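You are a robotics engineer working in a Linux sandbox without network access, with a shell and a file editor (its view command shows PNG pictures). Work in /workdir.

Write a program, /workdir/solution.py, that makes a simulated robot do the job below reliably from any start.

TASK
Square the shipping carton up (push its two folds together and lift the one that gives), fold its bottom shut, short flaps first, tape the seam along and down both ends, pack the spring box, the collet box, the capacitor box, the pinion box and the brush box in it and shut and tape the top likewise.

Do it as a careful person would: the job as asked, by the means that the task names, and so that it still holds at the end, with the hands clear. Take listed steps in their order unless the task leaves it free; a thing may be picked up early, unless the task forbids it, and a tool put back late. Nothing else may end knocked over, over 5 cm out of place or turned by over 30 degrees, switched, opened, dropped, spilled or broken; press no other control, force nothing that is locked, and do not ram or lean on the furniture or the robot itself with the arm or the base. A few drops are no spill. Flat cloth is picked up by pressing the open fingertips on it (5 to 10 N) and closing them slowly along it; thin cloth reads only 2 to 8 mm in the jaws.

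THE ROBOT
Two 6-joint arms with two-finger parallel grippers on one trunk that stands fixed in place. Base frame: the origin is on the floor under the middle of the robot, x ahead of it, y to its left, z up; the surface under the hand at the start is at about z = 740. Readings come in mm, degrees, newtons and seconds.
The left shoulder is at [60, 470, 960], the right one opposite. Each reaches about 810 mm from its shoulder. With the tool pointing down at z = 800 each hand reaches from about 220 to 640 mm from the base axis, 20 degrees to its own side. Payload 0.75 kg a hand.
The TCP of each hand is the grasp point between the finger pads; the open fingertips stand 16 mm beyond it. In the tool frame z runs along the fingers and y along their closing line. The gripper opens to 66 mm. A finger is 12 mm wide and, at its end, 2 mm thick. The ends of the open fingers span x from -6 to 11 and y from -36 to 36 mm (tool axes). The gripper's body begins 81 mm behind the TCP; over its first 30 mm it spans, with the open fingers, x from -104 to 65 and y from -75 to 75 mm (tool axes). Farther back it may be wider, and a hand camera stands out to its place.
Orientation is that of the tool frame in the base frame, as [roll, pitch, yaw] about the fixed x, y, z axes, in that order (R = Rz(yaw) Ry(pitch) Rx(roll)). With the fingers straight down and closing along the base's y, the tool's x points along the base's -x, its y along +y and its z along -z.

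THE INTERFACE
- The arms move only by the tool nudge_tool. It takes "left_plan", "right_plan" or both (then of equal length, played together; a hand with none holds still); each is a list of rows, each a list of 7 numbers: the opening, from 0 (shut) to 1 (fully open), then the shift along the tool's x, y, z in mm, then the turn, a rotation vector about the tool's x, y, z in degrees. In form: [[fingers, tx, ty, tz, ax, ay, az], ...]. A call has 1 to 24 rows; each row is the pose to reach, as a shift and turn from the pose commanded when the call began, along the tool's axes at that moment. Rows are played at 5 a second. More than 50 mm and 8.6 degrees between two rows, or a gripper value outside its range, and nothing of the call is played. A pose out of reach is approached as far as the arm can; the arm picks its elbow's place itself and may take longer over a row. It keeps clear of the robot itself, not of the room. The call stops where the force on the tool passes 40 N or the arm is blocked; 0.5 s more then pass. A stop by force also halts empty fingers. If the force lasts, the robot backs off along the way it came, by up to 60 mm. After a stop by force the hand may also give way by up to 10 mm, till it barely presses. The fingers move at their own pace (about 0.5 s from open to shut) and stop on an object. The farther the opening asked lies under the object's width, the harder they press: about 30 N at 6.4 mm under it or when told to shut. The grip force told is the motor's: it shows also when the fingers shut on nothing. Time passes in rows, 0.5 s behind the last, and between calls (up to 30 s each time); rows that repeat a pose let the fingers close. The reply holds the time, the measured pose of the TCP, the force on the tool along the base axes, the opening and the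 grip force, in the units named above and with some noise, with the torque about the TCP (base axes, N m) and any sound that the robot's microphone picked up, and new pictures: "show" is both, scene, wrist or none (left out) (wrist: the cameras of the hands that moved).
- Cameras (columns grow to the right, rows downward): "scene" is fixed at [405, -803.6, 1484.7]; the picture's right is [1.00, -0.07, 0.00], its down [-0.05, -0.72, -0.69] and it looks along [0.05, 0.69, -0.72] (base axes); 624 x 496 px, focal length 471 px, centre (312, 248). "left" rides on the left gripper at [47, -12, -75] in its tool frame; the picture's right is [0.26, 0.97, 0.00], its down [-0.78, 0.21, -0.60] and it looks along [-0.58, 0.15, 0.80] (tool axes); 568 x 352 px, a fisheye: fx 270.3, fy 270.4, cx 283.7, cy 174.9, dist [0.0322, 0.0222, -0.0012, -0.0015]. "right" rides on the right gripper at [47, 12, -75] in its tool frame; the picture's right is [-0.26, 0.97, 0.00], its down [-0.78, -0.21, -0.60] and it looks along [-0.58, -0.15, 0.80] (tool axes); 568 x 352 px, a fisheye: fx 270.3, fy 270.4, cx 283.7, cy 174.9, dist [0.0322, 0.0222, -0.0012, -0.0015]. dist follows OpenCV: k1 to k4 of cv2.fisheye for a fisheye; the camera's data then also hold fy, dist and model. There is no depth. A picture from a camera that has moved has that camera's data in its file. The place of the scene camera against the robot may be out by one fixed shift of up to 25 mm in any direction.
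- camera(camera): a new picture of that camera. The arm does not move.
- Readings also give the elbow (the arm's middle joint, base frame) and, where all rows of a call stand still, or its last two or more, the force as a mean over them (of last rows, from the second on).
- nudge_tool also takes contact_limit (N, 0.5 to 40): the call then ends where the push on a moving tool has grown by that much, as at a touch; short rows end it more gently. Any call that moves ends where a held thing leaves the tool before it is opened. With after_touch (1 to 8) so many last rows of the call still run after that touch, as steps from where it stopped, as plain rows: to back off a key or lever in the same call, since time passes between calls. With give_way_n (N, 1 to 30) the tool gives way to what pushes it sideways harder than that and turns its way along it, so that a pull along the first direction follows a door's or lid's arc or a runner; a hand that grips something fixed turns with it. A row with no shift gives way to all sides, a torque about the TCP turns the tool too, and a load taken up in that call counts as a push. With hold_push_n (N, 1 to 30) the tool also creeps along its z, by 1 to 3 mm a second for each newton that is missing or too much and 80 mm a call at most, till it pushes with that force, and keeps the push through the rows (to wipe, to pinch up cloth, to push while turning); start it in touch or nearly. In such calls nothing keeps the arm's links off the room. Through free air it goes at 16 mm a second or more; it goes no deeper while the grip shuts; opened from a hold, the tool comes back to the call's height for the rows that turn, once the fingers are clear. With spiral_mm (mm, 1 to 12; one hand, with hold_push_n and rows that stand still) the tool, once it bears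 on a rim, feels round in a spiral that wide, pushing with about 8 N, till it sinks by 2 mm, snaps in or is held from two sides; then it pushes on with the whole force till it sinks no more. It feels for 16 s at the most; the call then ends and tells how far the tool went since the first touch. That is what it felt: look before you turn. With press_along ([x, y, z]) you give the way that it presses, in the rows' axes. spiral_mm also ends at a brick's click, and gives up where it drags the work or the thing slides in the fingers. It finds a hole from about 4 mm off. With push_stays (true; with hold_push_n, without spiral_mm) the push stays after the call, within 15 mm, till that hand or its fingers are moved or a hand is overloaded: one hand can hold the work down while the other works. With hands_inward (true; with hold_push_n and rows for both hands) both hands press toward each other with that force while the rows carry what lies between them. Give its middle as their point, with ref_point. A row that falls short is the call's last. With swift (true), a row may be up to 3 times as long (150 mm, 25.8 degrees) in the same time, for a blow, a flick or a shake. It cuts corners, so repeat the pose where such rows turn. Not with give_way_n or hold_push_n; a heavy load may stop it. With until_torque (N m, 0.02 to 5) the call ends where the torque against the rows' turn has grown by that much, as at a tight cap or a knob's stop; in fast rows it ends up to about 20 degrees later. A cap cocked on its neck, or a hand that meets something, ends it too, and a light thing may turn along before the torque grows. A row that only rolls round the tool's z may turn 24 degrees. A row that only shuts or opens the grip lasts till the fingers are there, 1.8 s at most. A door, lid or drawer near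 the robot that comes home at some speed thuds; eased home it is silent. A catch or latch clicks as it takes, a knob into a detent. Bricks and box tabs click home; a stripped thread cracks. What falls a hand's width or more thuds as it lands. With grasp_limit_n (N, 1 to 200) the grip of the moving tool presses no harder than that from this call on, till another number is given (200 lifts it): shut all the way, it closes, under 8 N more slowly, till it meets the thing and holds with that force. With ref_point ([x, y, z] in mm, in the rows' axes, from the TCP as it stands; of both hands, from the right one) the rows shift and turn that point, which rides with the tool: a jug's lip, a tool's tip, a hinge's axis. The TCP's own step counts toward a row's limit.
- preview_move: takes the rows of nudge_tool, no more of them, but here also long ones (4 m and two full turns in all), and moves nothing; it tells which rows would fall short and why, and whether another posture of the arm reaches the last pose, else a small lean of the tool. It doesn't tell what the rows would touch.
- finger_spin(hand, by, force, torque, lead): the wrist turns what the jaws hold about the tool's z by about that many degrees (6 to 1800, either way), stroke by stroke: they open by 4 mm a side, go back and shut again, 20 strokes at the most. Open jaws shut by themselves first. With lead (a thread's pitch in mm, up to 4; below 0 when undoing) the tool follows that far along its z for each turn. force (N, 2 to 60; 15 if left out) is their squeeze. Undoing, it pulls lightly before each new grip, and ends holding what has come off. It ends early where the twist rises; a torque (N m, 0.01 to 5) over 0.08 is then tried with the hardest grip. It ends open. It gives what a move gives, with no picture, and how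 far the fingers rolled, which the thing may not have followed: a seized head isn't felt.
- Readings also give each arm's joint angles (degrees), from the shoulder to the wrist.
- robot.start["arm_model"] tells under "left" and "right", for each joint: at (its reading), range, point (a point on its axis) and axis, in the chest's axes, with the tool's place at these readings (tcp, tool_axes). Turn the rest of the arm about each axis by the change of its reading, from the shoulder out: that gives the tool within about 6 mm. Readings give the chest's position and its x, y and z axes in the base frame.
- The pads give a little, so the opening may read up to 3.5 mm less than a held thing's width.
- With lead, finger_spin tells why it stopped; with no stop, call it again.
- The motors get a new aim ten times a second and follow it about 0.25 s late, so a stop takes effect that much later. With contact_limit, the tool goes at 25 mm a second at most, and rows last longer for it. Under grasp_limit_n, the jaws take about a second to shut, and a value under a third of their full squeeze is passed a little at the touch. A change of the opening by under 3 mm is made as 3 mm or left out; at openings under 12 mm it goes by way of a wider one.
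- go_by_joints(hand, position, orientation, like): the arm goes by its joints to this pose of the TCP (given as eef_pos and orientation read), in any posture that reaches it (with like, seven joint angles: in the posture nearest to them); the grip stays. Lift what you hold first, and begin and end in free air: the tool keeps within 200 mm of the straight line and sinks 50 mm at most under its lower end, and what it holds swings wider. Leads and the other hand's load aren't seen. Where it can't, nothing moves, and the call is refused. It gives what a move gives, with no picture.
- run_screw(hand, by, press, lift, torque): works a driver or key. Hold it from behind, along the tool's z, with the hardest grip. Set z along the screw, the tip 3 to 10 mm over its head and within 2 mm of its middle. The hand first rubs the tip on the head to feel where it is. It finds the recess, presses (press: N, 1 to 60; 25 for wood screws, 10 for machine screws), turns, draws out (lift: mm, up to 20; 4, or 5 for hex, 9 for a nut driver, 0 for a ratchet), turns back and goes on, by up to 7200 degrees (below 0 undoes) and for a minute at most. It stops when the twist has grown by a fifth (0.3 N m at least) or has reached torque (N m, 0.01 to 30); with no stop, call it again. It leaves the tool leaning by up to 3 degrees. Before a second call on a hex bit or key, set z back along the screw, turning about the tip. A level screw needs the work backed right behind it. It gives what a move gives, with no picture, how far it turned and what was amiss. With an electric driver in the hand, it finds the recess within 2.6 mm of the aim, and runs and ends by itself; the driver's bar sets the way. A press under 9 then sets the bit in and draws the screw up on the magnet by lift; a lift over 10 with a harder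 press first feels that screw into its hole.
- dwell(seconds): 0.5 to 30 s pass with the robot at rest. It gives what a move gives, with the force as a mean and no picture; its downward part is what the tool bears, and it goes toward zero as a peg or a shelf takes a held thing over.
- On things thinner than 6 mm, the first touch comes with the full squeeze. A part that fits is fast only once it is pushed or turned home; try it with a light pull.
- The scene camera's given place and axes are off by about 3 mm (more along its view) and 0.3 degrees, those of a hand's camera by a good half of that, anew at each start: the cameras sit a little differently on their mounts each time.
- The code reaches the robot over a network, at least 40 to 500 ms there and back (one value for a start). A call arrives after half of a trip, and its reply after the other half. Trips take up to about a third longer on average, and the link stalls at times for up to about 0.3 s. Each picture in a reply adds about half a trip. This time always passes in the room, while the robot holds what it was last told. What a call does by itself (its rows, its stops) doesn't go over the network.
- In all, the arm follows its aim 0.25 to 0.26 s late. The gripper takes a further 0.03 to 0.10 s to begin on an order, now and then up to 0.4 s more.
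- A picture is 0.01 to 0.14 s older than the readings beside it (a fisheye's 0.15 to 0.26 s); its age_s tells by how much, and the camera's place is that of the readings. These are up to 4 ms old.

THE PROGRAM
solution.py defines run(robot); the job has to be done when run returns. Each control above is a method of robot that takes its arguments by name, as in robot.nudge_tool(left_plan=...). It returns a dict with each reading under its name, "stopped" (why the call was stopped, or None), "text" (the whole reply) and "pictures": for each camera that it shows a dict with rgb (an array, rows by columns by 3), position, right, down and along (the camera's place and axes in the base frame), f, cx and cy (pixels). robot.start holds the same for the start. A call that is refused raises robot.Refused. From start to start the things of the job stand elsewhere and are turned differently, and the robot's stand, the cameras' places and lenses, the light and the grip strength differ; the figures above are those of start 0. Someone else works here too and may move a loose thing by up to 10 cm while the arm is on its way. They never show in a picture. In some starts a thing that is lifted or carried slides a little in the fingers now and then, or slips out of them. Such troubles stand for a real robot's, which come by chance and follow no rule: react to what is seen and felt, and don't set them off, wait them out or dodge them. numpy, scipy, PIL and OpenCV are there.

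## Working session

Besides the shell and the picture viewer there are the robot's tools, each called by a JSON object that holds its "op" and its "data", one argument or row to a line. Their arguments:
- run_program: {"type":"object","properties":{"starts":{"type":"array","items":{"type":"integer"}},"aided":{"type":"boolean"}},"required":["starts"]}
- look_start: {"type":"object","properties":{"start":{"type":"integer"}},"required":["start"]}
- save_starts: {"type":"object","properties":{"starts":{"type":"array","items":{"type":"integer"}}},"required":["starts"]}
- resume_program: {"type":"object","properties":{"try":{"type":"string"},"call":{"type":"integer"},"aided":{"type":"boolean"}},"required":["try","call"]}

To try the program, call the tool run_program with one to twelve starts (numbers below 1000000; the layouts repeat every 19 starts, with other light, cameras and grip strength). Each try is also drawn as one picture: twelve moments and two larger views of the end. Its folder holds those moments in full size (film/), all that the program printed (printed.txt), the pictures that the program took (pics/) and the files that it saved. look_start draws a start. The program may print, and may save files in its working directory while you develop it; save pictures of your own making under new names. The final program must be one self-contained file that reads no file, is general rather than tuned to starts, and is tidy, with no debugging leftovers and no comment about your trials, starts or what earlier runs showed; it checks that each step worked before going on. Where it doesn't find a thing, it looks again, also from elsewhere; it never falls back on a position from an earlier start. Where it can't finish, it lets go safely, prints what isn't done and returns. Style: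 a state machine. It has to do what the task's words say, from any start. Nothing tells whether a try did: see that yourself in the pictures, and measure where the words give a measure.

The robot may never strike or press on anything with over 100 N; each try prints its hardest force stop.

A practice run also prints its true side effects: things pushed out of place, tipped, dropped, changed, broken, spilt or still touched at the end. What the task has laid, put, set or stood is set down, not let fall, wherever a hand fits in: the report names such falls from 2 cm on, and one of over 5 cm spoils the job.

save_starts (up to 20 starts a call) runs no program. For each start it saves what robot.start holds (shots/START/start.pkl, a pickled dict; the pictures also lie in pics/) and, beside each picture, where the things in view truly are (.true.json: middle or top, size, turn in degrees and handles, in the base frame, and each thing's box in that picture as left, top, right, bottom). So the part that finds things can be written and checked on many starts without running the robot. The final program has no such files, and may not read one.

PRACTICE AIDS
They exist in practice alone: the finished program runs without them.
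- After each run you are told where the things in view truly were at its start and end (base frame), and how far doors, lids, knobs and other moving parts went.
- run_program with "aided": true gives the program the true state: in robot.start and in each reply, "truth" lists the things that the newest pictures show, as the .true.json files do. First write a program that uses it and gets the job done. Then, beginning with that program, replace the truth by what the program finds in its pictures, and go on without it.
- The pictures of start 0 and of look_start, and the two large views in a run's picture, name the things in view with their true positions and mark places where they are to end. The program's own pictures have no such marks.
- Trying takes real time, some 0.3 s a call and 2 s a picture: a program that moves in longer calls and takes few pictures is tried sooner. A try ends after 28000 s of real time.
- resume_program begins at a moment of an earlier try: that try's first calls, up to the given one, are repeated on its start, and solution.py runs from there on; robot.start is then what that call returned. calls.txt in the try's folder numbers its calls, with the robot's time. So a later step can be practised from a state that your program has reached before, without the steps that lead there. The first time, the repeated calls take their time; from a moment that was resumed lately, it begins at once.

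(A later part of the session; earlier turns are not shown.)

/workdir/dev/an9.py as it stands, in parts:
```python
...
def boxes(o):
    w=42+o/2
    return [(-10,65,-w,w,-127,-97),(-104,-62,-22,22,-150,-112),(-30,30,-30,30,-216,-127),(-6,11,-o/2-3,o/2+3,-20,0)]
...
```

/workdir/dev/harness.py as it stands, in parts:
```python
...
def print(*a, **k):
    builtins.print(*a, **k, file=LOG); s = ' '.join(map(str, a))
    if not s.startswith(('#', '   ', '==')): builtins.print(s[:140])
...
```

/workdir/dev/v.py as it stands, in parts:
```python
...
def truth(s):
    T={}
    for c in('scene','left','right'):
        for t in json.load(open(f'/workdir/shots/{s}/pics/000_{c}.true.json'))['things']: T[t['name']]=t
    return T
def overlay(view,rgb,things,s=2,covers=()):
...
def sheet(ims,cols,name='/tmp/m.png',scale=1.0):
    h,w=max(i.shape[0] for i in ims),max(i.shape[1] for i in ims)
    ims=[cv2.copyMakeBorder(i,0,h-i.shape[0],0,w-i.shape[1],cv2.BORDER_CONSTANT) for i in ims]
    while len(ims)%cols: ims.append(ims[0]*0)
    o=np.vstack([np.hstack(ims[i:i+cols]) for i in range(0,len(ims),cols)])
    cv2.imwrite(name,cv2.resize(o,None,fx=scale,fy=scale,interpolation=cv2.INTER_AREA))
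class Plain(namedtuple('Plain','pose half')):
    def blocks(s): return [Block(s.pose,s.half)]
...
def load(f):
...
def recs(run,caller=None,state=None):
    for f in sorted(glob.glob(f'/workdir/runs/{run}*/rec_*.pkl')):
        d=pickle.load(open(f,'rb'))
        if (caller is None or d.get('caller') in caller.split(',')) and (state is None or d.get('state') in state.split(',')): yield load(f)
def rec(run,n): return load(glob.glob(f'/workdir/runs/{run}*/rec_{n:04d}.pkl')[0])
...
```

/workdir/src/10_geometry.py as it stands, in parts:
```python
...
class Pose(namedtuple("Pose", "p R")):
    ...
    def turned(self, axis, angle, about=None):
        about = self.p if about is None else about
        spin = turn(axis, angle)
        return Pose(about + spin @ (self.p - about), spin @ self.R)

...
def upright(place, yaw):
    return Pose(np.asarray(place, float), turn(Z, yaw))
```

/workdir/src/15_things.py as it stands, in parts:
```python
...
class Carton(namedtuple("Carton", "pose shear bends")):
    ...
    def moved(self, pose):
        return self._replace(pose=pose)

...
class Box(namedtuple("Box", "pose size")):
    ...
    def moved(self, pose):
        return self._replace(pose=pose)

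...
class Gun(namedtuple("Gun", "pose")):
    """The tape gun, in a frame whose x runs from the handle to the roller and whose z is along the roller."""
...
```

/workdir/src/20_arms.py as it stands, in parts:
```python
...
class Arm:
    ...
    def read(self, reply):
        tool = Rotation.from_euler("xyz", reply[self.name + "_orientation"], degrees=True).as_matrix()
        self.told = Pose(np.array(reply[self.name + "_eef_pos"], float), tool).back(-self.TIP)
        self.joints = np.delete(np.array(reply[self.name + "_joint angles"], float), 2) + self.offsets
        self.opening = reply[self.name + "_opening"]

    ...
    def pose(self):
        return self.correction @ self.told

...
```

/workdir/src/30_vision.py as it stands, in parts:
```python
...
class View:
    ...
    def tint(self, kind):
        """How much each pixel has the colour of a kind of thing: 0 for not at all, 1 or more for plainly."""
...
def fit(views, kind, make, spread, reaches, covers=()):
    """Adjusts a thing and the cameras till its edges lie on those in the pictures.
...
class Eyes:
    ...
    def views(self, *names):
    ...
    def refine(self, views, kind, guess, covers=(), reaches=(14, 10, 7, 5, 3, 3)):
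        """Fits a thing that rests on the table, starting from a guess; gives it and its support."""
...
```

View /tmp/m.png

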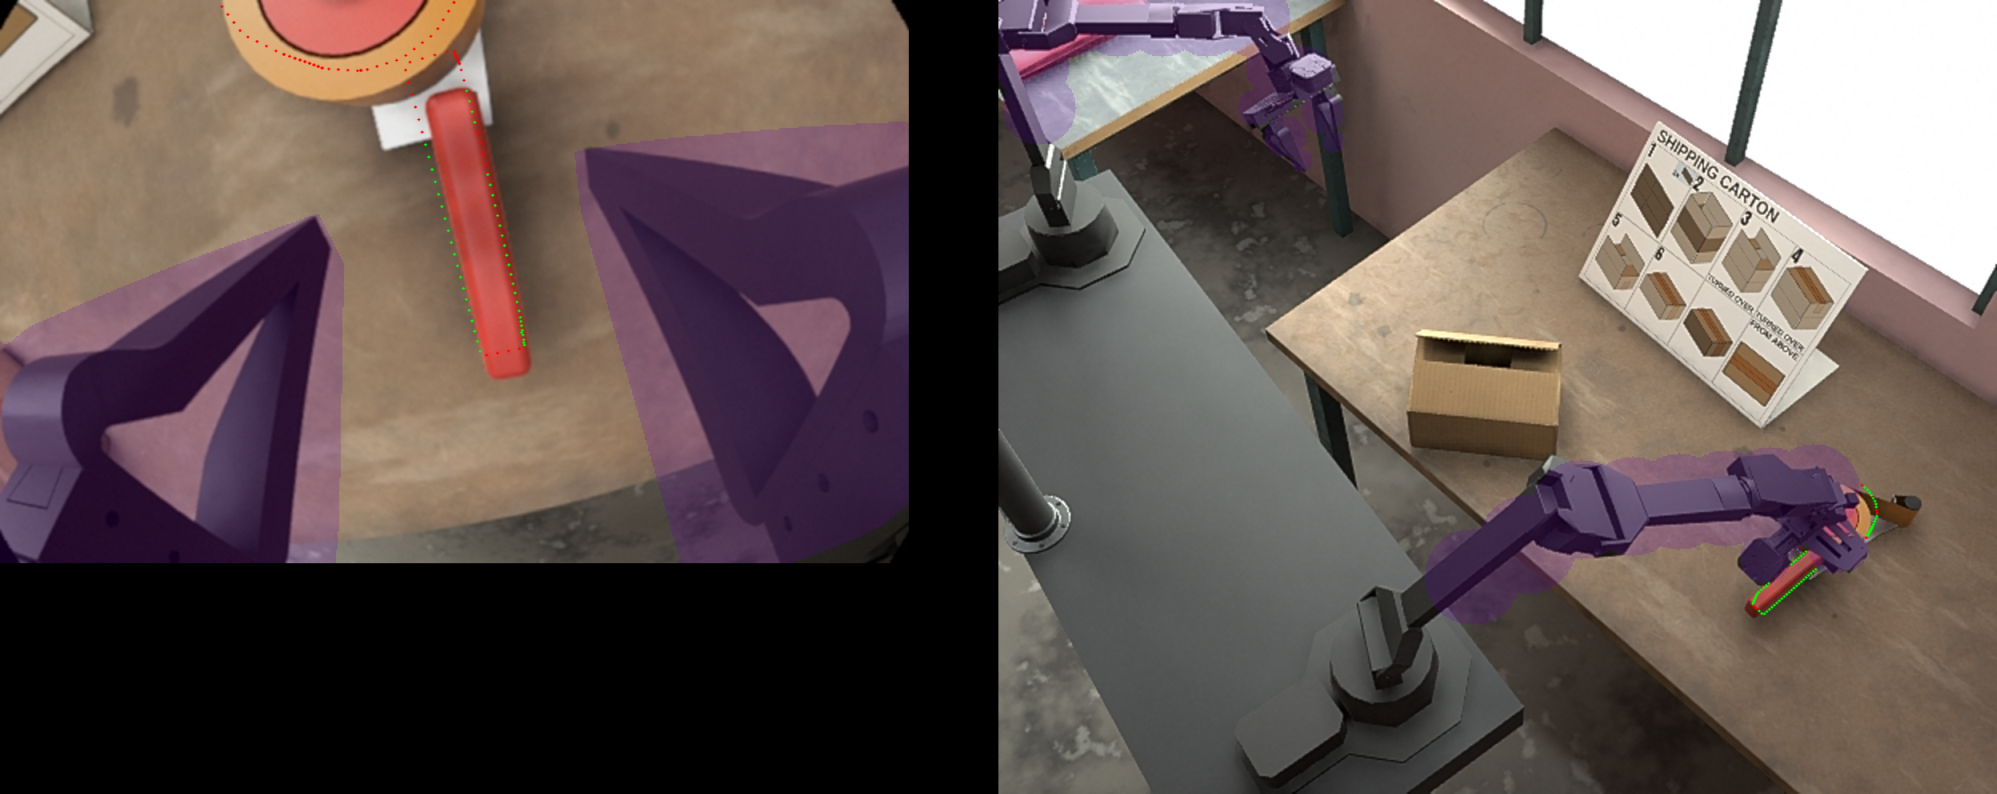

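```bash
cd /workdir && sed -n 100,470p src/30_vision.py
```

```text
            bare &= cast([Block(block.pose, block.half + 15) for block in covers], self.pose.p, self.rays(pixels))[0] > 1e5
        chroma = self.at(self.chroma, pixels)[bare]
        return chroma[(chroma.min(1) > 0.06) & (chroma.max(1) < 0.45)]

    def tint(self, kind):
        """How much each pixel has the colour of a kind of thing: 0 for not at all, 1 or more for plainly."""
        if kind not in self.tints:
            chroma = self.chroma - self.table
            if kind == "carton":
                tint = ramp(chroma @ [-0.5, 1], 0.01, 0.13) * ramp(chroma[..., 0], -0.4, -0.25)
            elif kind == "gun":
                tint = np.maximum(self.tint("brush hue"), self.tint("tape hue"))
            elif kind in BOXES:
                tint = np.maximum(self.tint(kind + " hue"), self.tint("glare"))
            elif kind in ("table", "glare"):
                unlike = np.linalg.norm(chroma, axis=2)
                light = self.light - np.median(self.light[unlike <= max(0.05, unlike.min())])
                tint = ramp(unlike, 0.12, 0.06) * ramp(light, -0.8, -0.5) if kind == "table" else ramp(unlike, 0.07, 0.15) * ramp(light, 0, 0.15)
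            else:
                hue, least = self.HUES[kind.split()[0]]
                a, b = (chroma + [0.17, 0.13]).transpose(2, 0, 1)
                tint = 3 * ramp(np.hypot(a, b), least, least + 0.48) * ramp(np.abs(wrap(np.degrees(np.arctan2(b, a)) - hue)), 26, 16)
                tint = cv2.morphologyEx(tint, cv2.MORPH_CLOSE, np.ones((3, 3)))
            self.tints[kind] = tint.astype(np.float32)
        return self.tints[kind]


# ---------------------------------------------------------------- fitting shapes to pictures

Edges = namedtuple("Edges", "block local pixel normal outline")


def places(blocks, number, local):
    origins, turns = np.array([block.pose.p for block in blocks]), np.array([block.pose.R * block.half for block in blocks])
    return origins[number] + np.einsum("nij,nj->ni", turns[number], local)


def edge_points(blocks, spacing):
    """Points on all edges: the block's number, the place as a share of its half size and the edge's direction."""
    rows = []
    for (number, block), axis in itertools.product(enumerate(blocks), range(3)):
        count = int(2 * block.half[axis] / spacing)
        along = np.outer((2 * np.arange(count) + 1) / max(count, 1) - 1, np.eye(3)[axis])
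        for a, b in itertools.product((1, -1), repeat=2):
            local = along + [(0, a, b), (a, 0, b), (a, b, 0)][axis]
            rows.append(np.column_stack([np.full(count, number), local, np.tile(block.pose.R[:, axis], (count, 1))]))
    rows = np.vstack(rows)
    return rows[:, 0].astype(int), rows[:, 1:4], rows[:, 4:]


def edges_in(view, kind, blocks, covers=(), masked=True):
    """The points where a view should show a thing's outline, with the normal outward, or a carton's inner edges."""
    number, local, direction = edge_points(blocks, 9 if kind == "carton" else 5)
    points = places(blocks, number, local)
    pixel = view.project(points)
    keep = np.flatnonzero(view.shows(pixel) if masked else view.pose.local(points)[:, 2] > 0)
    depth = cast(blocks + list(covers), view.pose.p, view.rays(pixel[keep]))[0]
    keep = keep[depth > np.linalg.norm(points[keep] - view.pose.p, axis=1) - 2]
    tangent = view.project(points[keep] + direction[keep]) - pixel[keep]
    normal = tangent[:, ::-1] * [1, -1] / (np.linalg.norm(tangent, axis=1, keepdims=True) + 1e-9)
    beside = pixel[keep] + np.array([-3.5, -0.7, 0.7, 3.5])[:, None, None] * normal
    depth, _, face = cast(blocks, view.pose.p, view.rays(beside.reshape(-1, 2)))
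    depth, face = depth.reshape(4, len(keep)), face.reshape(4, len(keep), 3)
    hit = depth < 1e5
    outline = (hit[0] == hit[1]) & (hit[2] == hit[3]) & (hit[1] != hit[2])
    inner = hit.all(0) & ((np.abs((face[0] * face[3]).sum(1)) < 0.87) | (np.abs(depth[1] - depth[2]) > 25))
    useful = outline | inner & (kind == "carton")
    normal[hit[3] & outline] *= -1
    return Edges(number[keep][useful], local[keep][useful], pixel[keep][useful], normal[useful], outline[useful])


def contrasts(view, kind, edges, reach):
    """How strongly the picture shows each edge at each whole offset along its normal; brightly lit card has little colour."""
    if not len(edges.block):
        return np.zeros((0, 2 * reach + 1))
    across = np.arange(-reach - 3, reach + 4)[:, None] * edges.normal[:, None]
    along = np.array([-1.5, 0, 1.5])[:, None, None, None] * (edges.normal[:, None, ::-1] * [1, -1])
    pixels = edges.pixel[:, None] + across + along

    def drop(image, weights):
        return ndimage.correlate1d(view.at(image, pixels).mean(0), weights, axis=1)[:, 3:-3]

    step = [0.25, 0.35, 0.4, 0, -0.4, -0.35, -0.25]
    outline = np.maximum(drop(view.tint(kind), step), 0.7 * ramp(drop(view.light, step), 0.1, 0.45) if kind == "carton" else 0)
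    inner = np.tanh(np.abs(drop(view.light, [0.1, 0.35, 0.55, 0, -0.55, -0.35, -0.1])) / 0.25)
    shown = ndimage.minimum_filter1d(view.shows(pixels[1]), 5, axis=1)[:, 3:-3]
    return np.where(edges.outline[:, None], outline, 0.8 * inner) * shown


def evidence(views, kind, thing, covers=()):
    """For each point on a thing's edges: its block, whether it is on the outline, and whether its view confirms it."""
    blocks = thing.blocks()
    edges = [edges_in(view, kind, blocks, covers) for view in views]
    confirmed = [contrasts(view, kind, found, 2).max(1) > 0.3 for view, found in zip(views, edges)]
    return np.concatenate([e.block for e in edges]), np.concatenate([e.outline for e in edges]), np.concatenate(confirmed)


def support(views, kind, thing, covers=()):
    """The share of a thing's outline that the views confirm. A scrap counts for little, the gun's handle for half."""
    block, outline, confirmed = evidence(views, kind, thing, covers)
    parts = [outline & (block == 0), outline & (block > 0)] if kind == "gun" else [outline]
    return np.mean([confirmed[part].sum() / (part.sum() + 5) for part in parts])


def merit(views, carton, covers):
    """How many of the pictures' edges a carton explains, less those that it claims in vain."""
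    edges = [edges_in(view, "carton", carton.blocks(), covers) for view in views]
    return sum((np.minimum(contrasts(view, "carton", found, 3).max(1), 0.8) - 0.35) @ np.where(found.outline, 1, 0.5)
               for view, found in zip(views, edges))


def fit(views, kind, make, spread, reaches, covers=()):
    """Adjusts a thing and the cameras till its edges lie on those in the pictures.

    `make` builds the thing from numbers that are 0 to within `spread`; edges are sought within `reaches` pixels.
    """
    count = len(spread)
    spread = np.concatenate([spread] + [view.spread for view in views])
    x = np.concatenate([np.zeros(count)] + [view.x for view in views])
    for reach in reaches:
        shapes = [make(x[:count] + step).blocks() for step in np.vstack([np.zeros(count), 0.1 * np.eye(count)])]
        slopes, misses, weights = [], [], []
        for index, view in enumerate(views):
            edges = edges_in(view, kind, shapes[0], covers)
            points = [places(shape, edges.block, edges.local) for shape in shapes]
            moved = [view.project(p) for p in points[1:]]
            moved += [view.project(points[0], view.make(view.x + step)) for step in 0.1 * np.eye(6)]
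            slope = np.zeros((len(edges.block), len(x)))
            slope[:, np.r_[:count, count + 6 * index + np.arange(6)]] = ((moved - edges.pixel) * edges.normal).sum(2).T / 0.1
            offsets, seen = np.arange(-reach, reach + 1), contrasts(view, kind, edges, reach)
            best = (np.minimum(seen, 0.8 + 0.2 * seen) * np.exp(-(offsets / reach) ** 2)).argmax(1)
            strength = seen[np.arange(len(best)), best]
            peak = np.maximum(seen - 0.5 * strength[:, None], 0) * (np.abs(offsets - offsets[best, None]) <= 2)
            slopes.append(slope)
            misses.append(peak @ offsets / (peak.sum(1) + 1e-9))
            weights.append(ramp(strength, 0.15, 0.6) * np.where(edges.outline, 1, 0.5))
        slopes, misses, weights = np.vstack(slopes), np.concatenate(misses), np.concatenate(weights)
        change, scale = np.zeros(len(x)), max(reach / 4, 0.8)
        for tolerance in (2 * scale, scale, scale):
            trusted = slopes.T * weights / (1 + ((misses - slopes @ change) / tolerance) ** 2) / (1.5 * scale) ** 2
            change = np.linalg.solve(trusted @ slopes + np.diag(spread ** -2), trusted @ misses - x / spread ** 2)
        x = x + change
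        for view, part in zip(views, x[count:].reshape(-1, 6)):
            view.adjust(part)
    return make(x[:count])


def search(views, kind, thing, radius, turns, count=3):
    """Slides and turns a thing over the table; gives it at the few places where its outline suits the views best."""
    stride = 12 if kind == "carton" else 7
    steps = np.arange(-radius, radius + 1, stride)
    shifts = np.array(list(itertools.product(steps, steps, [0])), float)
    scores, turned = np.zeros((len(turns), len(shifts))), [thing.moved(thing.pose.turned(Z, angle)) for angle in turns]
    for view in views:
        blur = np.clip(0.6 * stride * view.focal[0] / norm(thing.pose.p - view.pose.p), 1.5, 7)
        tint = cv2.GaussianBlur(np.minimum(view.tint(kind), 1), (0, 0), blur)
        for score, option in zip(scores, turned):
            blocks = option.blocks()
            edges = edges_in(view, kind, blocks, masked=False)
            some = np.flatnonzero(edges.outline)[::edges.outline.sum() // 50 + 1]
            if len(some):
                pixels = view.project(places(blocks, edges.block[some], edges.local[some]) + shifts[:, None])
                inside, outside = (view.at(tint, pixels + side * 1.3 * blur * edges.normal[some]) for side in (-1, 1))
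                score += ((inside - outside) * view.shows(pixels)).mean(1)
    found = []
    for _ in range(count):
        angle, place = np.unravel_index(scores.argmax(), scores.shape)
        found.append(turned[angle].moved(turned[angle].pose + shifts[place]))
        scores[np.ix_(np.abs(np.array(turns) - turns[angle]) < 20, np.linalg.norm(shifts - shifts[place], axis=1) < 30)] = -9
    return found


def spots(views, kind, height):
    """Where patches of a thing's colour lie if they are at that height over the work area, the largest first."""
    found = []
    for view in views:
        _, _, stats, centres = cv2.connectedComponentsWithStats((view.tint(kind + " hue") * view.clear > 0.6).astype(np.uint8))
        rays = view.rays(centres[1:])
        distances = (height - view.pose.p[2]) / np.minimum(rays[:, 2], -0.01)
        found += zip(stats[1:, 4] * (distances / view.focal[0]) ** 2, view.pose.p + distances[:, None] * rays)
    chosen = []
    for area, place in sorted(found, key=lambda spot: -spot[0]):
        if area > 250 and 180 < place[0] < 850 and -850 < place[1] < 550 and all(norm(place - other) > 25 for other in chosen):
            chosen.append(place)
    return chosen


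class Eyes:
    """Takes pictures and finds the things in them."""

    SURE, PLAIN, FAINT = 0.9, 0.8, 0.6

    def __init__(self, rig):
        self.rig = rig
        self.arms = {arm.name: arm for arm in rig.arms}
        self.scene_place = np.array(rig.robot.start["pictures"]["scene"]["position"], float)
        self.scene_correction = upright(np.zeros(3), 0)
        self.table = {name: np.array([0.18, 0.15]) for name in ("scene", "left", "right")}

    def views(self, *names):
        views = []
        for name in names:
            picture = self.rig.call("camera", camera=name)["pictures"][name]
            view = View(name, picture, self.arms[name].correction if name in self.arms else self.scene_correction, self.rig.arms)
            view.table = self.table[name]
            views.append(view)
        return views

    def balance(self, views, covers):
        """Learns the table's colour as one camera shows it; the table is less yellow than a carton on it."""
        chroma = np.vstack([view.table_chroma(covers) for view in views])
        if len(chroma) > 100:
            yellow = chroma @ [-0.5, 1]
            self.table[views[0].name] = np.median(chroma[yellow <= np.percentile(yellow, 80 if covers else 55)], 0)
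        for view in views:
            view.table, view.tints = self.table[view.name], {}

    def refine(self, views, kind, guess, covers=(), reaches=(14, 10, 7, 5, 3, 3)):
        """Fits a thing that rests on the table, starting from a guess; gives it and its support."""
        spread, free = [25, 25, 12], []
        if kind == "carton" and guess.shear > 10:
            free = [flap for flap in range(4) if guess.bends[flap] != 90]
            spread += [0.7 if 90 in guess.bends else 12] + [15] * len(free)

        def make(x):
            thing = guess.moved(guess.pose.turned(Z, x[2]) + [x[0], x[1], 0])
            if len(x) > 3:
                bends = np.array(guess.bends)
                bends[free] += x[4:]
                thing = Carton(thing.pose, guess.shear + x[3], tuple(bends))
                thing = thing.settled() if thing.lying else thing
            return thing

        starts = [view.x for view in views]
        thing = fit(views, kind, make, spread, reaches, covers)
        share = support(views, kind, thing, covers)
        for view, start in zip(views, starts):
            view.adjust(start)
        return thing, share

    def locate(self, views, kind, guess, covers=(), radius=130, turns=range(-40, 41, 10)):
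        """Finds a thing at or round the place where it is expected; gives it and its support."""
        best = self.refine(views, kind, guess, covers)
        for option in search(views, kind, guess, radius, turns) if best[1] < self.SURE else []:
            best = max(best, self.refine(views, kind, option, covers), key=lambda result: result[1])
            if best[1] >= self.SURE:
                break
        return best

    def carton(self, views, guesses, covers):
        """Finds the carton as the guess that suits the views best, trying every bend of each flap; gives it and its support."""
        def worth(carton):
            return merit(views, carton, covers)

        def swept(carton):
            for flap in (1, 3, 0, 2) if carton.shear > 14 and not carton.lying else ():
                if carton.bends[flap] != 90 and (flap % 2 or max(carton.bends[1:4:2]) < 35):
                    carton = max([carton] + [carton.bent([flap], bend) for bend in np.arange(-92.0, 61 if flap % 2 else 101, 8)], key=worth)
            return self.refine(views, "carton", carton, covers, (7, 5, 3, 3))

        results = [swept(self.refine(views, "carton", guess, covers)[0]) for guess in guesses]
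        for guess in guesses:
            if max(results, key=lambda result: worth(result[0]))[1] < self.PLAIN:
                results.append(swept(self.locate(views, "carton", guess, covers)[0]))
        return max(results, key=lambda result: worth(result[0]))

    def free_places(self, views, covers):
        """Places for a box: well inside the table's front and left edges, and clear of what is neither table nor known."""
        grid = np.mgrid[150:680:5, -450:600:5, TABLE:TABLE + 1].transpose(3, 1, 2, 0)[0]
        points, covers = grid.reshape(-1, 3), [Block(block.pose, block.half + 6) for block in covers]
        votes, steps, options = np.full(len(points), -0.05), np.arange(-800, 900, 5), []
        for view in views:
            pixels = view.project(points)
            bare = cast(covers, view.pose.p, view.rays(pixels))[0] > 1e5
            votes += (view.at(view.tint("table"), pixels) - 0.5) * view.shows(pixels) * bare
        for yaw in range(-24, 25, 2):
            outward = (points @ turn(Z, yaw))[:, :2] * [-1, 1]
            totals = np.histogram2d(*outward.T, steps, weights=votes * (points[:, 0] < 600))[0].cumsum(0).cumsum(1)
            corner = steps[1:][list(np.unravel_index(totals.argmax(), totals.shape))]
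            options.append((totals.max(), (corner - outward).min(1).reshape(grid.shape[:2])))
        depth = max(options, key=lambda option: option[0])[1]
        unknown = ndimage.binary_opening((votes.reshape(depth.shape) < -0.25) & (depth > 15), np.ones((5, 5)))
        free = (depth > 42) & ~ndimage.binary_dilation(unknown, np.hypot(*np.mgrid[-70:71:5, -70:71:5]) <= 70)
        return grid[::3, ::3][free[::3, ::3] & (grid[::3, ::3, 0] < 600)]

    def tape_is_whole(self, views, carton, depth):
        """Whether a band more orange than the card beside it runs along the seam and so far down both ends."""
        lid = fit(views, "carton", lambda x: carton.moved(carton.pose.turned(Z, x[2]) + [x[0], x[1], 0]), [8, 8, 4], (10, 7, 5, 3, 3)).lid
        end, across = Carton.LENGTH / 2 + Carton.BOARD, np.outer([-58, -50, -42, -10, 0, 10, 42, 50, 58], Y)
        path = [(x * X, Z) for x in range(-100, 101, 20)]
        path += [(side * end * X - z * Z, side * X) for side in (1, -1) for z in range(10, depth + 1, 20)]
        verdicts = []
        for place, normal in path:
            points, surpluses = lid.at(place + across), []
            for view in views:
                pixels = view.project(points)
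                if unit(view.pose.p - lid.at(place)) @ lid.R @ normal > 0.2 and view.shows(pixels).all():
                    orange = view.at(view.chroma, pixels).sum(1)
                    surpluses.append(np.median(orange[3:6]) - np.median(np.delete(orange, [3, 4, 5])))
            verdicts += [max(surpluses) > 0.25] if surpluses else []
        return all(verdicts) and len(verdicts) > 0.75 * len(path)

    def find(self, views, kind, shapes, covers):
        """Finds the gun or a box by its colour and as one of its shapes; gives it and its support, less for a box in part view."""
        best = None, 0.0
        colour, radius, turns = ("tape", 63, range(-180, 180, 12)) if kind == "gun" else (kind, 21, range(0, 180, 15))
        for shape in shapes:
            free = [place for place in spots(views, colour, shape.pose.p[2]) if all(gap(block, place) > 5 for block in covers)]
            for place in free[:8]:
                for option in search(views, kind, shape.moved(Pose(place, shape.pose.R)), radius, turns, 2):
                    thing, share = self.refine(views, kind, option, covers, (7, 5, 3, 3))
                    hidden = 0 if kind == "gun" else min((~view.shows(view.project(thing.footprint()))).sum() for view in views)
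                    best = max(best, (thing, share - 0.15 * (hidden + (shape is not shapes[0]))), key=lambda result: result[1])
                if best[1] >= self.SURE:
                    return best
            if best[1] >= self.PLAIN:
                break
        return best

    def register(self, view, carton):
        """Finds a hand camera's pose from the carton that it shows."""
        view.spread = np.repeat([15, 4.0], 3)
        for right, down in itertools.product((0, 5, -5), repeat=2):
            view.adjust(np.r_[0, 0, 0, view.given.R @ [right, down, 0]])
            fit([view], "carton", lambda x: carton, [], (32, 28, 20, 14, 10, 7, 5, 3, 3))
            if support([view], "carton", carton) > self.PLAIN:
                return True
        return False

    def calibrate(self, scene, carton, shots):
        """Finds the errors of the scene camera and of the arms from views of the flat carton: {arm: [(joints, view)]}."""
        scene.spread = np.array([0.1, 0.1, 12, 0.15, 0.15, 0.05])
        guess = carton
        carton = fit([scene], "carton", lambda x: guess.moved(guess.pose.turned(Z, x[2]) + [x[0], x[1], 0]), [25, 25, 12], (7, 5, 3, 3))
        for arm, taken in shots.items():
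            self.balance([view for _, view in taken], carton.blocks())
        shots = {arm: [shot for shot in taken if self.register(shot[1], carton)] for arm, taken in shots.items()}
        if min(len(taken) for taken in shots.values()) < 4:
            raise Setback("the hand cameras do not show the carton well")
        spread = np.r_[12, 12, np.tile([1, 0.7, 0.8, 2.5, 2.5, 3, 4, 4, 3], 2)]

        def misses(x):
            rows = [x / spread]
            for (arm, taken), errors in zip(shots.items(), x[2:].reshape(2, 9)):
                for joints, view in taken:
                    camera = (arm.forward(joints + errors[:6]) + errors[6:]) @ arm.forward(joints).inverse() @ view.given
                    error = camera @ view.pose.inverse()
                    rows += [(error.at(carton.pose.p) - carton.pose.p - [x[0], x[1], 0]) / 1.5, to_vector(error.R) / 0.5]
            return np.concatenate(rows)

        x = optimize.least_squares(misses, np.zeros(len(spread)), loss="soft_l1", f_scale=2).x
        for arm, errors in zip(shots, x[2:].reshape(2, 9)):
            arm.calibrate(errors[:6], errors[6:])
        shift = np.r_[x[:2], 0]
        self.scene_correction = (scene.pose + shift) @ scene.given.inverse() @ self.scene_correction
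        return carton.moved(carton.pose + shift)

    def held_gun(self, views, hold, covers):
        """The hand's pose in the frame of the gun that it holds, and the support for it."""
        hand, starts, results = self.arms["right"].pose, [view.x for view in views], []
        for pivot in (0, 14, -14, 28):
            def make(x):
                return Gun(hand @ Pose(x[:3], from_vector(x[3:] + pivot * Y)) @ hold.inverse())

            gun = fit(views, "gun", make, [6, 0.5, 6, 0.3, 10, 0.3], (20, 14, 10, 7, 5, 3, 3), covers)
            results.append((gun.pose.inverse() @ hand, support(views, "gun", gun, covers)))
            for view, start in zip(views, starts):
                view.adjust(start)
            if results[-1][1] > self.PLAIN:
                break
        return max(results, key=lambda result: result[1])
```

```bash
cd /workdir && cat > /tmp/a.py <<'E'
exec(open('/workdir/dev/v.py').read())
def tg(r):
    t=[t for t in r.truth.values() if 'gun' in t['name']][0]
    return np.array(t['centre'])+r.gauge,t['yaw']
for run in ('101_','103_'):
  for r in recs(run,caller='take_gun,put_gun'):
    if r.gun is None: continue
    cov=[b.blocks()[0] for b in r.boxes.values()]
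    c,y=tg(r); out=[]
    t0=time.time()
    res=[r.E.refine(r.views,'gun',r.gun.moved(r.gun.pose+d*r.gun.pose.R[:,0]),cov,(20,14,10,7,5,3)) for d in (0,-18,18)]
    g0,s0=res[0]; g,s=max(res,key=lambda x:x[1])
    gh,sh=max([r.E.refine(r.views[:1],'gun',r.gun.moved(r.gun.pose+d*r.gun.pose.R[:,0]),cov,(20,14,10,7,5,3)) for d in (0,-18,18)],key=lambda x:x[1])
    f=lambda g,s:f"{s:.2f} {((g.pose.p-c)@g.pose.R)[:2].round()}"
    print(r.name,r.caller,'prior',((r.gun.pose.p-c)@g.pose.R)[:2].round(),'|',f(g0,s0),'|',f(g,s),'|',f(gh,sh))
E
python /tmp/a.py
```

```text
101_start1:219 take_gun prior [3. 0.] | 0.86 [ 3. -2.] | 0.86 [ 3. -2.] | 0.63 [33. -3.]
101_start1:297 put_gun prior [-3.  4.] | 0.88 [ 4. -2.] | 0.88 [ 4. -2.] | 0.61 [ 6. -1.]
101_start1:321 take_gun prior [ 4. -3.] | 0.87 [ 6. -1.] | 0.87 [ 6. -1.] | 0.64 [31. -2.]
101_start1:394 put_gun prior [-4.  2.] | 0.87 [ 4. -3.] | 0.87 [ 4. -3.] | 0.63 [ 6. -1.]
101_start1:418 take_gun prior [ 3. -3.] | 0.85 [ 3. -2.] | 0.85 [ 3. -2.] | 0.66 [31. -2.]
101_start1:441 take_gun prior [2. 1.] | 0.87 [ 2. -2.] | 0.87 [ 2. -2.] | 0.63 [ 2. -3.]
101_start1:516 put_gun prior [1. 1.] | 0.87 [ 3. -3.] | 0.87 [ 2. -2.] | 0.64 [ 4. -2.]
101_start1:540 take_gun prior [ 2. -2.] | 0.85 [ 3. -2.] | 0.86 [ 6. -3.] | 0.63 [32. -3.]
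101_start1:612 put_gun prior [-0. -0.] | 0.87 [ 2. -3.] | 0.87 [ 2. -3.] | 0.62 [ 1. -3.]
101_start11:225 take_gun prior [ 2. -6.] | 0.86 [-2. -2.] | 0.86 [-2. -2.] | 0.72 [-3. -2.]
101_start11:307 put_gun prior [-5.  3.] | 0.90 [-1. -1.] | 0.90 [-1. -1.] | 0.80 [-2.  0.]
101_start11:732 take_gun prior [-1. -1.] | 0.89 [-1. -1.] | 0.90 [-0. -2.] | 0.70 [-2. -0.]
101_start11:806 put_gun prior [-1.  3.] | 0.91 [-1. -2.] | 0.91 [-1. -2.] | 0.73 [-2. -1.]
101_start16:254 take_gun prior [1. 1.] | 0.84 [-2.  1.] | 0.84 [-2.  1.] | 0.73 [-2. -1.]
101_start16:271 put_gun prior [-1. -4.] | 0.84 [-2.  1.] | 0.84 [-2.  1.] | 0.72 [-2.  0.]
101_start16:295 take_gun prior [-2.  1.] | 0.84 [-2.  0.] | 0.84 [-2.  0.] | 0.73 [-2. -2.]
101_start16:373 put_gun prior [-4.  0.] | 0.83 [-2.  1.] | 0.85 [-3.  0.] | 0.72 [-3. -2.]
101_start16:782 take_gun prior [-3.  1.] | 0.83 [-2.  0.] | 0.84 [-3.  0.] | 0.72 [-3. -1.]
101_start16:856 put_gun prior [-5.  0.] | 0.85 [-3.  0.] | 0.85 [-3.  0.] | 0.72 [-3. -2.]
101_start19:293 take_gun prior [ 0. -1.] | 0.83 [ 2. -2.] | 0.83 [ 2. -2.] | 0.72 [-0. -3.]
101_start19:323 put_gun prior [ 2. -0.] | 0.83 [ 1. -2.] | 0.84 [ 2. -2.] | 0.72 [-1. -3.]
101_start19:333 take_gun prior [ 1. -2.] | 0.83 [ 1. -2.] | 0.83 [ 1. -2.] | 0.73 [-1. -3.]
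101_start19:364 put_gun prior [ 3. -0.] | 0.83 [ 2. -1.] | 0.83 [ 2. -1.] | 0.72 [-1. -2.]
101_start19:374 take_gun prior [ 1. -1.] | 0.83 [ 2. -1.] | 0.83 [ 2. -1.] | 0.72 [-1. -2.]
101_start19:404 put_gun prior [-12.   3.] | 0.86 [ 1. -1.] | 0.86 [ 1. -1.] | 0.78 [ 0. -2.]
101_start19:414 take_gun prior [ 1. -1.] | 0.81 [ 2. -1.] | 0.82 [ 2. -1.] | 0.72 [-2. -3.]
101_start19:491 put_gun prior [-4.  0.] | 0.84 [ 0. -2.] | 0.84 [ 0. -2.] | 0.73 [-3. -3.]
101_start24:278 take_gun prior [-2.  2.] | 0.83 [-2. -0.] | 0.83 [-2. -0.] | 0.71 [-2. -0.]
101_start24:350 put_gun prior [-4.  4.] | 0.87 [-1. -0.] | 0.87 [-1. -0.] | 0.81 [0. 1.]
101_start24:764 take_gun prior [-1. -1.] | 0.81 [-2. -0.] | 0.81 [-2. -0.] | 0.71 [-3. -0.]
101_start24:836 put_gun prior [-4.  4.] | 0.85 [-1. -0.] | 0.87 [-1. -0.] | 0.71 [-4.  0.]
101_start32:273 take_gun prior [-1. -1.] | 0.78 [ 0. -0.] | 0.79 [ 0. -0.] | 0.73 [1. 1.]
101_start32:378 put_gun prior [-2.  6.] | 0.80 [ 1. -0.] | 0.80 [ 1. -0.] | 0.73 [0. 1.]
101_start32:420 take_gun prior [ 1. -0.] | 0.80 [1. 0.] | 0.80 [1. 0.] | 0.75 [2. 2.]
101_start32:491 put_gun prior [-1.  7.] | 0.84 [2. 1.] | 0.84 [2. 1.] | 0.81 [2. 3.]
101_start32:900 take_gun prior [2. 1.] | 0.77 [2. 1.] | 0.77 [2. 1.] | 0.73 [1. 2.]
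101_start32:979 put_gun prior [-2.  7.] | 0.84 [2. 1.] | 0.84 [2. 1.] | 0.81 [2. 3.]
101_start33:231 take_gun prior [ 2. -4.] | 0.71 [-2. -1.] | 0.71 [-2. -1.] | 0.71 [-2. -1.]
101_start33:324 put_gun prior [-9.  5.] | 0.78 [-1.  0.] | 0.78 [-1.  0.] | 0.78 [-1.  0.]
101_start34:282 take_gun prior [-12. -10.] | 0.69 [-8. -8.] | 0.69 [-8. -8.] | 0.62 [ 1. -3.]
101_start34:359 put_gun prior [-15.   3.] | 0.68 [-9. -9.] | 0.70 [  5. -10.] | 0.66 [ 1. -3.]
101_start34:383 take_gun prior [10. -8.] | 0.61 [12. -9.] | 0.61 [13. -8.] | 0.61 [23. -3.]
101_start34:458 put_gun prior [7. 4.] | 0.58 [10. -8.] | 0.66 [11. -9.] | 0.71 [30. -2.]
101_start34:483 take_gun prior [10. -9.] | 0.59 [ 10. -12.] | 0.64 [ 11. -11.] | 0.65 [26. -3.]
101_start34:558 put_gun prior [-3.  3.] | 0.62 [ 5. -9.] | 0.63 [ 7. -9.] | 0.61 [ 0. -1.]
101_start34:980 take_gun prior [-9. -8.] | 0.66 [ 6. -9.] | 0.67 [ 6. -9.] | 0.62 [ 4. -3.]
101_start34:1057 put_gun prior [6. 5.] | 0.58 [10. -7.] | 0.66 [ 6. -9.] | 0.65 [31. -2.]
101_start34:1085 take_gun prior [25.  3.] | 0.55 [24. -0.] | 0.65 [ 5. -1.] | 0.66 [ 6. -1.]
101_start34:1143 put_gun prior [16.  3.] | 0.62 [ 10. -10.] | 0.62 [24.  1.] | 0.68 [30. -2.]
101_start34:1171 take_gun prior [ 10. -10.] | 0.61 [ 10. -10.] | 0.61 [  8. -10.] | 0.63 [25. -4.]
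101_start34:1244 put_gun prior [8. 4.] | 0.57 [11. -7.] | 0.67 [11. -8.] | 0.68 [30. -2.]
101_start34:1272 take_gun prior [11. -8.] | 0.59 [ 10. -11.] | 0.59 [ 10. -11.] | 0.66 [24. -2.]
101_start34:1347 put_gun prior [8. 5.] | 0.58 [10. -8.] | 0.63 [12. -8.] | 0.66 [30. -2.]
101_start34:1375 take_gun prior [11. -9.] | 0.60 [ 10. -11.] | 0.61 [12. -9.] | 0.66 [24. -3.]
101_start34:1448 put_gun prior [8. 3.] | 0.58 [11. -8.] | 0.66 [12. -8.] | 0.69 [30. -2.]
101_start36:236 take_gun prior [-1. -0.] | 0.70 [-5.  1.] | 0.70 [-5.  1.] | 0.70 [-5.  1.]
101_start36:310 put_gun prior [-5.  7.] | 0.72 [-6.  3.] | 0.72 [-6.  3.] | 0.72 [-6.  3.]
101_start36:749 take_gun prior [-6.  3.] | 0.70 [-6.  3.] | 0.71 [-5.  3.] | 0.71 [-5.  3.]
101_start36:822 put_gun prior [-7.  8.] | 0.78 [-3.  3.] | 0.78 [-3.  3.] | 0.78 [-3.  3.]
103_start1:258 take_gun prior [ 1. -1.] | 0.85 [ 2. -2.] | 0.85 [ 2. -2.] | 0.65 [31. -4.]
103_start1:335 put_gun prior [-7.  3.] | 0.90 [ 2. -3.] | 0.90 [ 2. -3.] | 0.64 [ 4. -1.]
103_start1:747 take_gun prior [ 2. -3.] | 0.87 [ 4. -2.] | 0.87 [ 4. -2.] | 0.65 [29. -2.]
103_start1:823 put_gun prior [-3.  3.] | 0.84 [ 2. -3.] | 0.85 [ 2. -3.] | 0.62 [ 5. -1.]
103_start19:277 take_gun prior [ 1. -4.] | 0.82 [ 2. -5.] | 0.82 [ 2. -5.] | 0.72 [-0. -6.]
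103_start19:354 put_gun prior [-2. -3.] | 0.85 [ 2. -4.] | 0.85 [ 2. -4.] | 0.73 [-1. -5.]
103_start19:794 take_gun prior [ 2. -4.] | 0.82 [ 1. -3.] | 0.82 [ 1. -3.] | 0.71 [-1. -4.]
103_start19:858 put_gun prior [-9. -2.] | 0.84 [ 0. -4.] | 0.84 [ 0. -4.] | 0.85 [-0. -5.]
103_start19:907 take_gun prior [ 0. -5.] | 0.83 [ 1. -4.] | 0.83 [ 1. -4.] | 0.73 [-1. -6.]
103_start19:982 put_gun prior [-7. -3.] | 0.82 [ 1. -5.] | 0.82 [ 1. -5.] | 0.72 [-2. -6.]
103_start25:278 take_gun prior [ 2. -5.] | 0.75 [-2. -3.] | 0.75 [-2. -3.] | 0.74 [-7. -6.]
103_start25:356 put_gun prior [-4. -3.] | 0.82 [-2. -4.] | 0.82 [-2. -4.] | 0.71 [-5. -6.]
103_start25:794 take_gun prior [-2. -4.] | 0.91 [-2. -5.] | 0.91 [-2. -5.] | 0.71 [-6. -8.]
103_start25:857 put_gun prior [-12.  -4.] | 0.91 [-3. -4.] | 0.91 [-3. -4.] | 0.73 [-7. -6.]
103_start25:906 take_gun prior [-3. -4.] | 0.91 [-2. -4.] | 0.91 [-2. -4.] | 0.72 [-6. -6.]
103_start25:983 put_gun prior [-9. -2.] | 0.91 [-2. -4.] | 0.92 [-2. -4.] | 0.76 [-6. -5.]
103_start28:213 take_gun prior [ 2. -1.] | 0.84 [-0. -1.] | 0.84 [ 0. -0.] | 0.75 [-2. -1.]
103_start28:291 put_gun prior [-1.  5.] | 0.87 [0. 0.] | 0.87 [0. 0.] | 0.74 [-2. -0.]
103_start28:732 take_gun prior [0. 0.] | 0.91 [0. 0.] | 0.91 [1. 0.] | 0.73 [-2.  0.]
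103_start28:809 put_gun prior [-3.  6.] | 0.91 [-0. -0.] | 0.91 [-0. -0.] | 0.74 [-3. -0.]
103_start31:323 take_gun prior [ 0. -0.] | 0.70 [-0. -1.] | 0.80 [21.  1.] | 0.68 [22. -4.]
103_start31:404 put_gun prior [-3.  1.] | 0.74 [-1. -2.] | 0.75 [-1. -2.] | 0.63 [-2. -4.]
103_start31:824 take_gun prior [18. -1.] | 0.70 [15. -1.] | 0.73 [-1. -2.] | 0.67 [-2. -3.]
103_start31:846 put_gun prior [16.  2.] | 0.77 [18. -1.] | 0.78 [19. -1.] | 0.64 [24. -3.]
103_start31:856 take_gun prior [18. -1.] | 0.72 [17. -0.] | 0.75 [-1. -2.] | 0.72 [-3. -5.]
103_start31:947 put_gun prior [10.  2.] | 0.73 [11. -5.] | 0.77 [15. -2.] | 0.69 [22. -4.]
103_start33:248 take_gun prior [ 2. -5.] | 0.71 [-3. -2.] | 0.71 [-3. -2.] | 0.71 [-3. -2.]
103_start33:324 put_gun prior [-6.  2.] | 0.71 [-2. -2.] | 0.71 [-2. -2.] | 0.71 [-2. -2.]
103_start33:764 take_gun prior [-2. -3.] | 0.70 [-3. -2.] | 0.70 [-3. -2.] | 0.70 [-3. -2.]
103_start33:839 put_gun prior [-7.  5.] | 0.77 [-2. -1.] | 0.78 [-1. -1.] | 0.78 [-1. -1.]
103_start34:242 take_gun prior [-10. -11.] | 0.58 [-1. -1.] | 0.61 [10. -9.] | 0.62 [ 2. -2.]
103_start34:319 put_gun prior [-3.  3.] | 0.62 [  6. -10.] | 0.63 [10. -9.] | 0.60 [ 3. -0.]
103_start34:823 take_gun prior [-9. -9.] | 0.59 [-2. -1.] | 0.68 [-8. -9.] | 0.61 [ 0. -2.]
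103_start34:898 put_gun prior [-3.  2.] | 0.61 [ 6. -9.] | 0.64 [  9. -10.] | 0.59 [ 2. -1.]
103_start4:256 take_gun prior [-2. -2.] | 0.76 [-4. -1.] | 0.76 [-4. -1.] | 0.75 [-7.  1.]
103_start4:331 put_gun prior [-20.   3.] | 0.79 [-4. -1.] | 0.80 [-13.   1.] | 0.77 [-7. -1.]
103_start4:751 take_gun prior [-0. -2.] | 0.75 [-4. -0.] | 0.75 [-4. -0.] | 0.75 [-7.  1.]
103_start4:826 put_gun prior [-6.  1.] | 0.77 [-4. -1.] | 0.77 [-4. -1.] | 0.75 [-7. -1.]
```

```bash
cd /workdir && cat > /tmp/a.py <<'E'
exec(open('/workdir/dev/v.py').read())
def tg(r):
    t=[t for t in r.truth.values() if 'gun' in t['name']][0]
    return Gun(upright(np.array(t['centre'])+r.gauge,t['yaw']))
ims=[]
for run,n in (('103_start1/',258),('103_start34',242),('103_start31',323),('103_start28',213)):
    r=rec(run.rstrip('/')+('' if run[-1]!='/' else '/..'[:0]),n) if run[-1]!='/' else load(f'/workdir/runs/{run}rec_{n:04d}.pkl')
    g=tg(r); v=r.views[0]
    g=fit([v],'gun',lambda x:g.moved(g.pose.turned(Z,x[2])+[x[0],x[1],0]),[25,25,12],(5,3,3))
    im=overlay(v,v.rgb,[('gun',g)],s=2)[:480,300:1000]
    t=cv2.resize(np.clip(np.dstack([v.tint('tape hue')*0,v.tint('tape hue'),v.tint('brush hue')])*127,0,255).astype(np.uint8),None,fx=2,fy=2)[:480,300:1000]
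    ims+=[im,t]
sheet(ims,4,scale=0.7)
E
python /tmp/a.py; sed -n 22,46p src/30_vision.py
```

```text
class View:
    """A picture, its camera, and the maps of colour that tell the things apart.

    The camera lies off its given pose by a shift and a turn `x`, which are known to within `spread`.
    """

    HUES = {"brush": (6, 0.22), "pinion": (45, 0.33), "spring": (84, 0.24), "collet": (146, 0.1), "capacitor": (232, 0.1),
            "tape": (62, 0.42)}
    FINGER = np.array([[8, -1, 2], [8, 5, 2], [31, -1, -58], [31, 26, -58], [33, -1, -80], [33, 38, -80]], float)

    def __init__(self, name, picture, correction, arms):
        self.name = name
        given = Pose(np.array(picture["position"], float), axes(picture["along"], np.array(picture["right"], float)))
        self.pose = self.given = correction @ given
        self.x, self.spread = np.zeros(6), np.repeat((0.7, 0.07) if name == "scene" else (1.5, 0.35), 3)
        self.focal = np.array([picture["f"], picture.get("fy", picture["f"])], float)
        self.centre = np.array([picture["cx"], picture["cy"]], float) - 0.5
        self.warp = None if picture.get("dist") is None else np.r_[1, picture["dist"]][::-1]
        rgb = np.asarray(picture["rgb"], np.float32)
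        self.size = np.array(rgb.shape[1::-1])
        red, green, blue = np.log(cv2.GaussianBlur(rgb, (0, 0), 0.7) + 12).transpose(2, 0, 1)
        self.light, self.chroma = (red + green + blue) / 3, np.dstack([red - green, green - blue])
        self.clear = self.unhidden(arms)
        self.table, self.tints = np.array([0.18, 0.15]), {}
```

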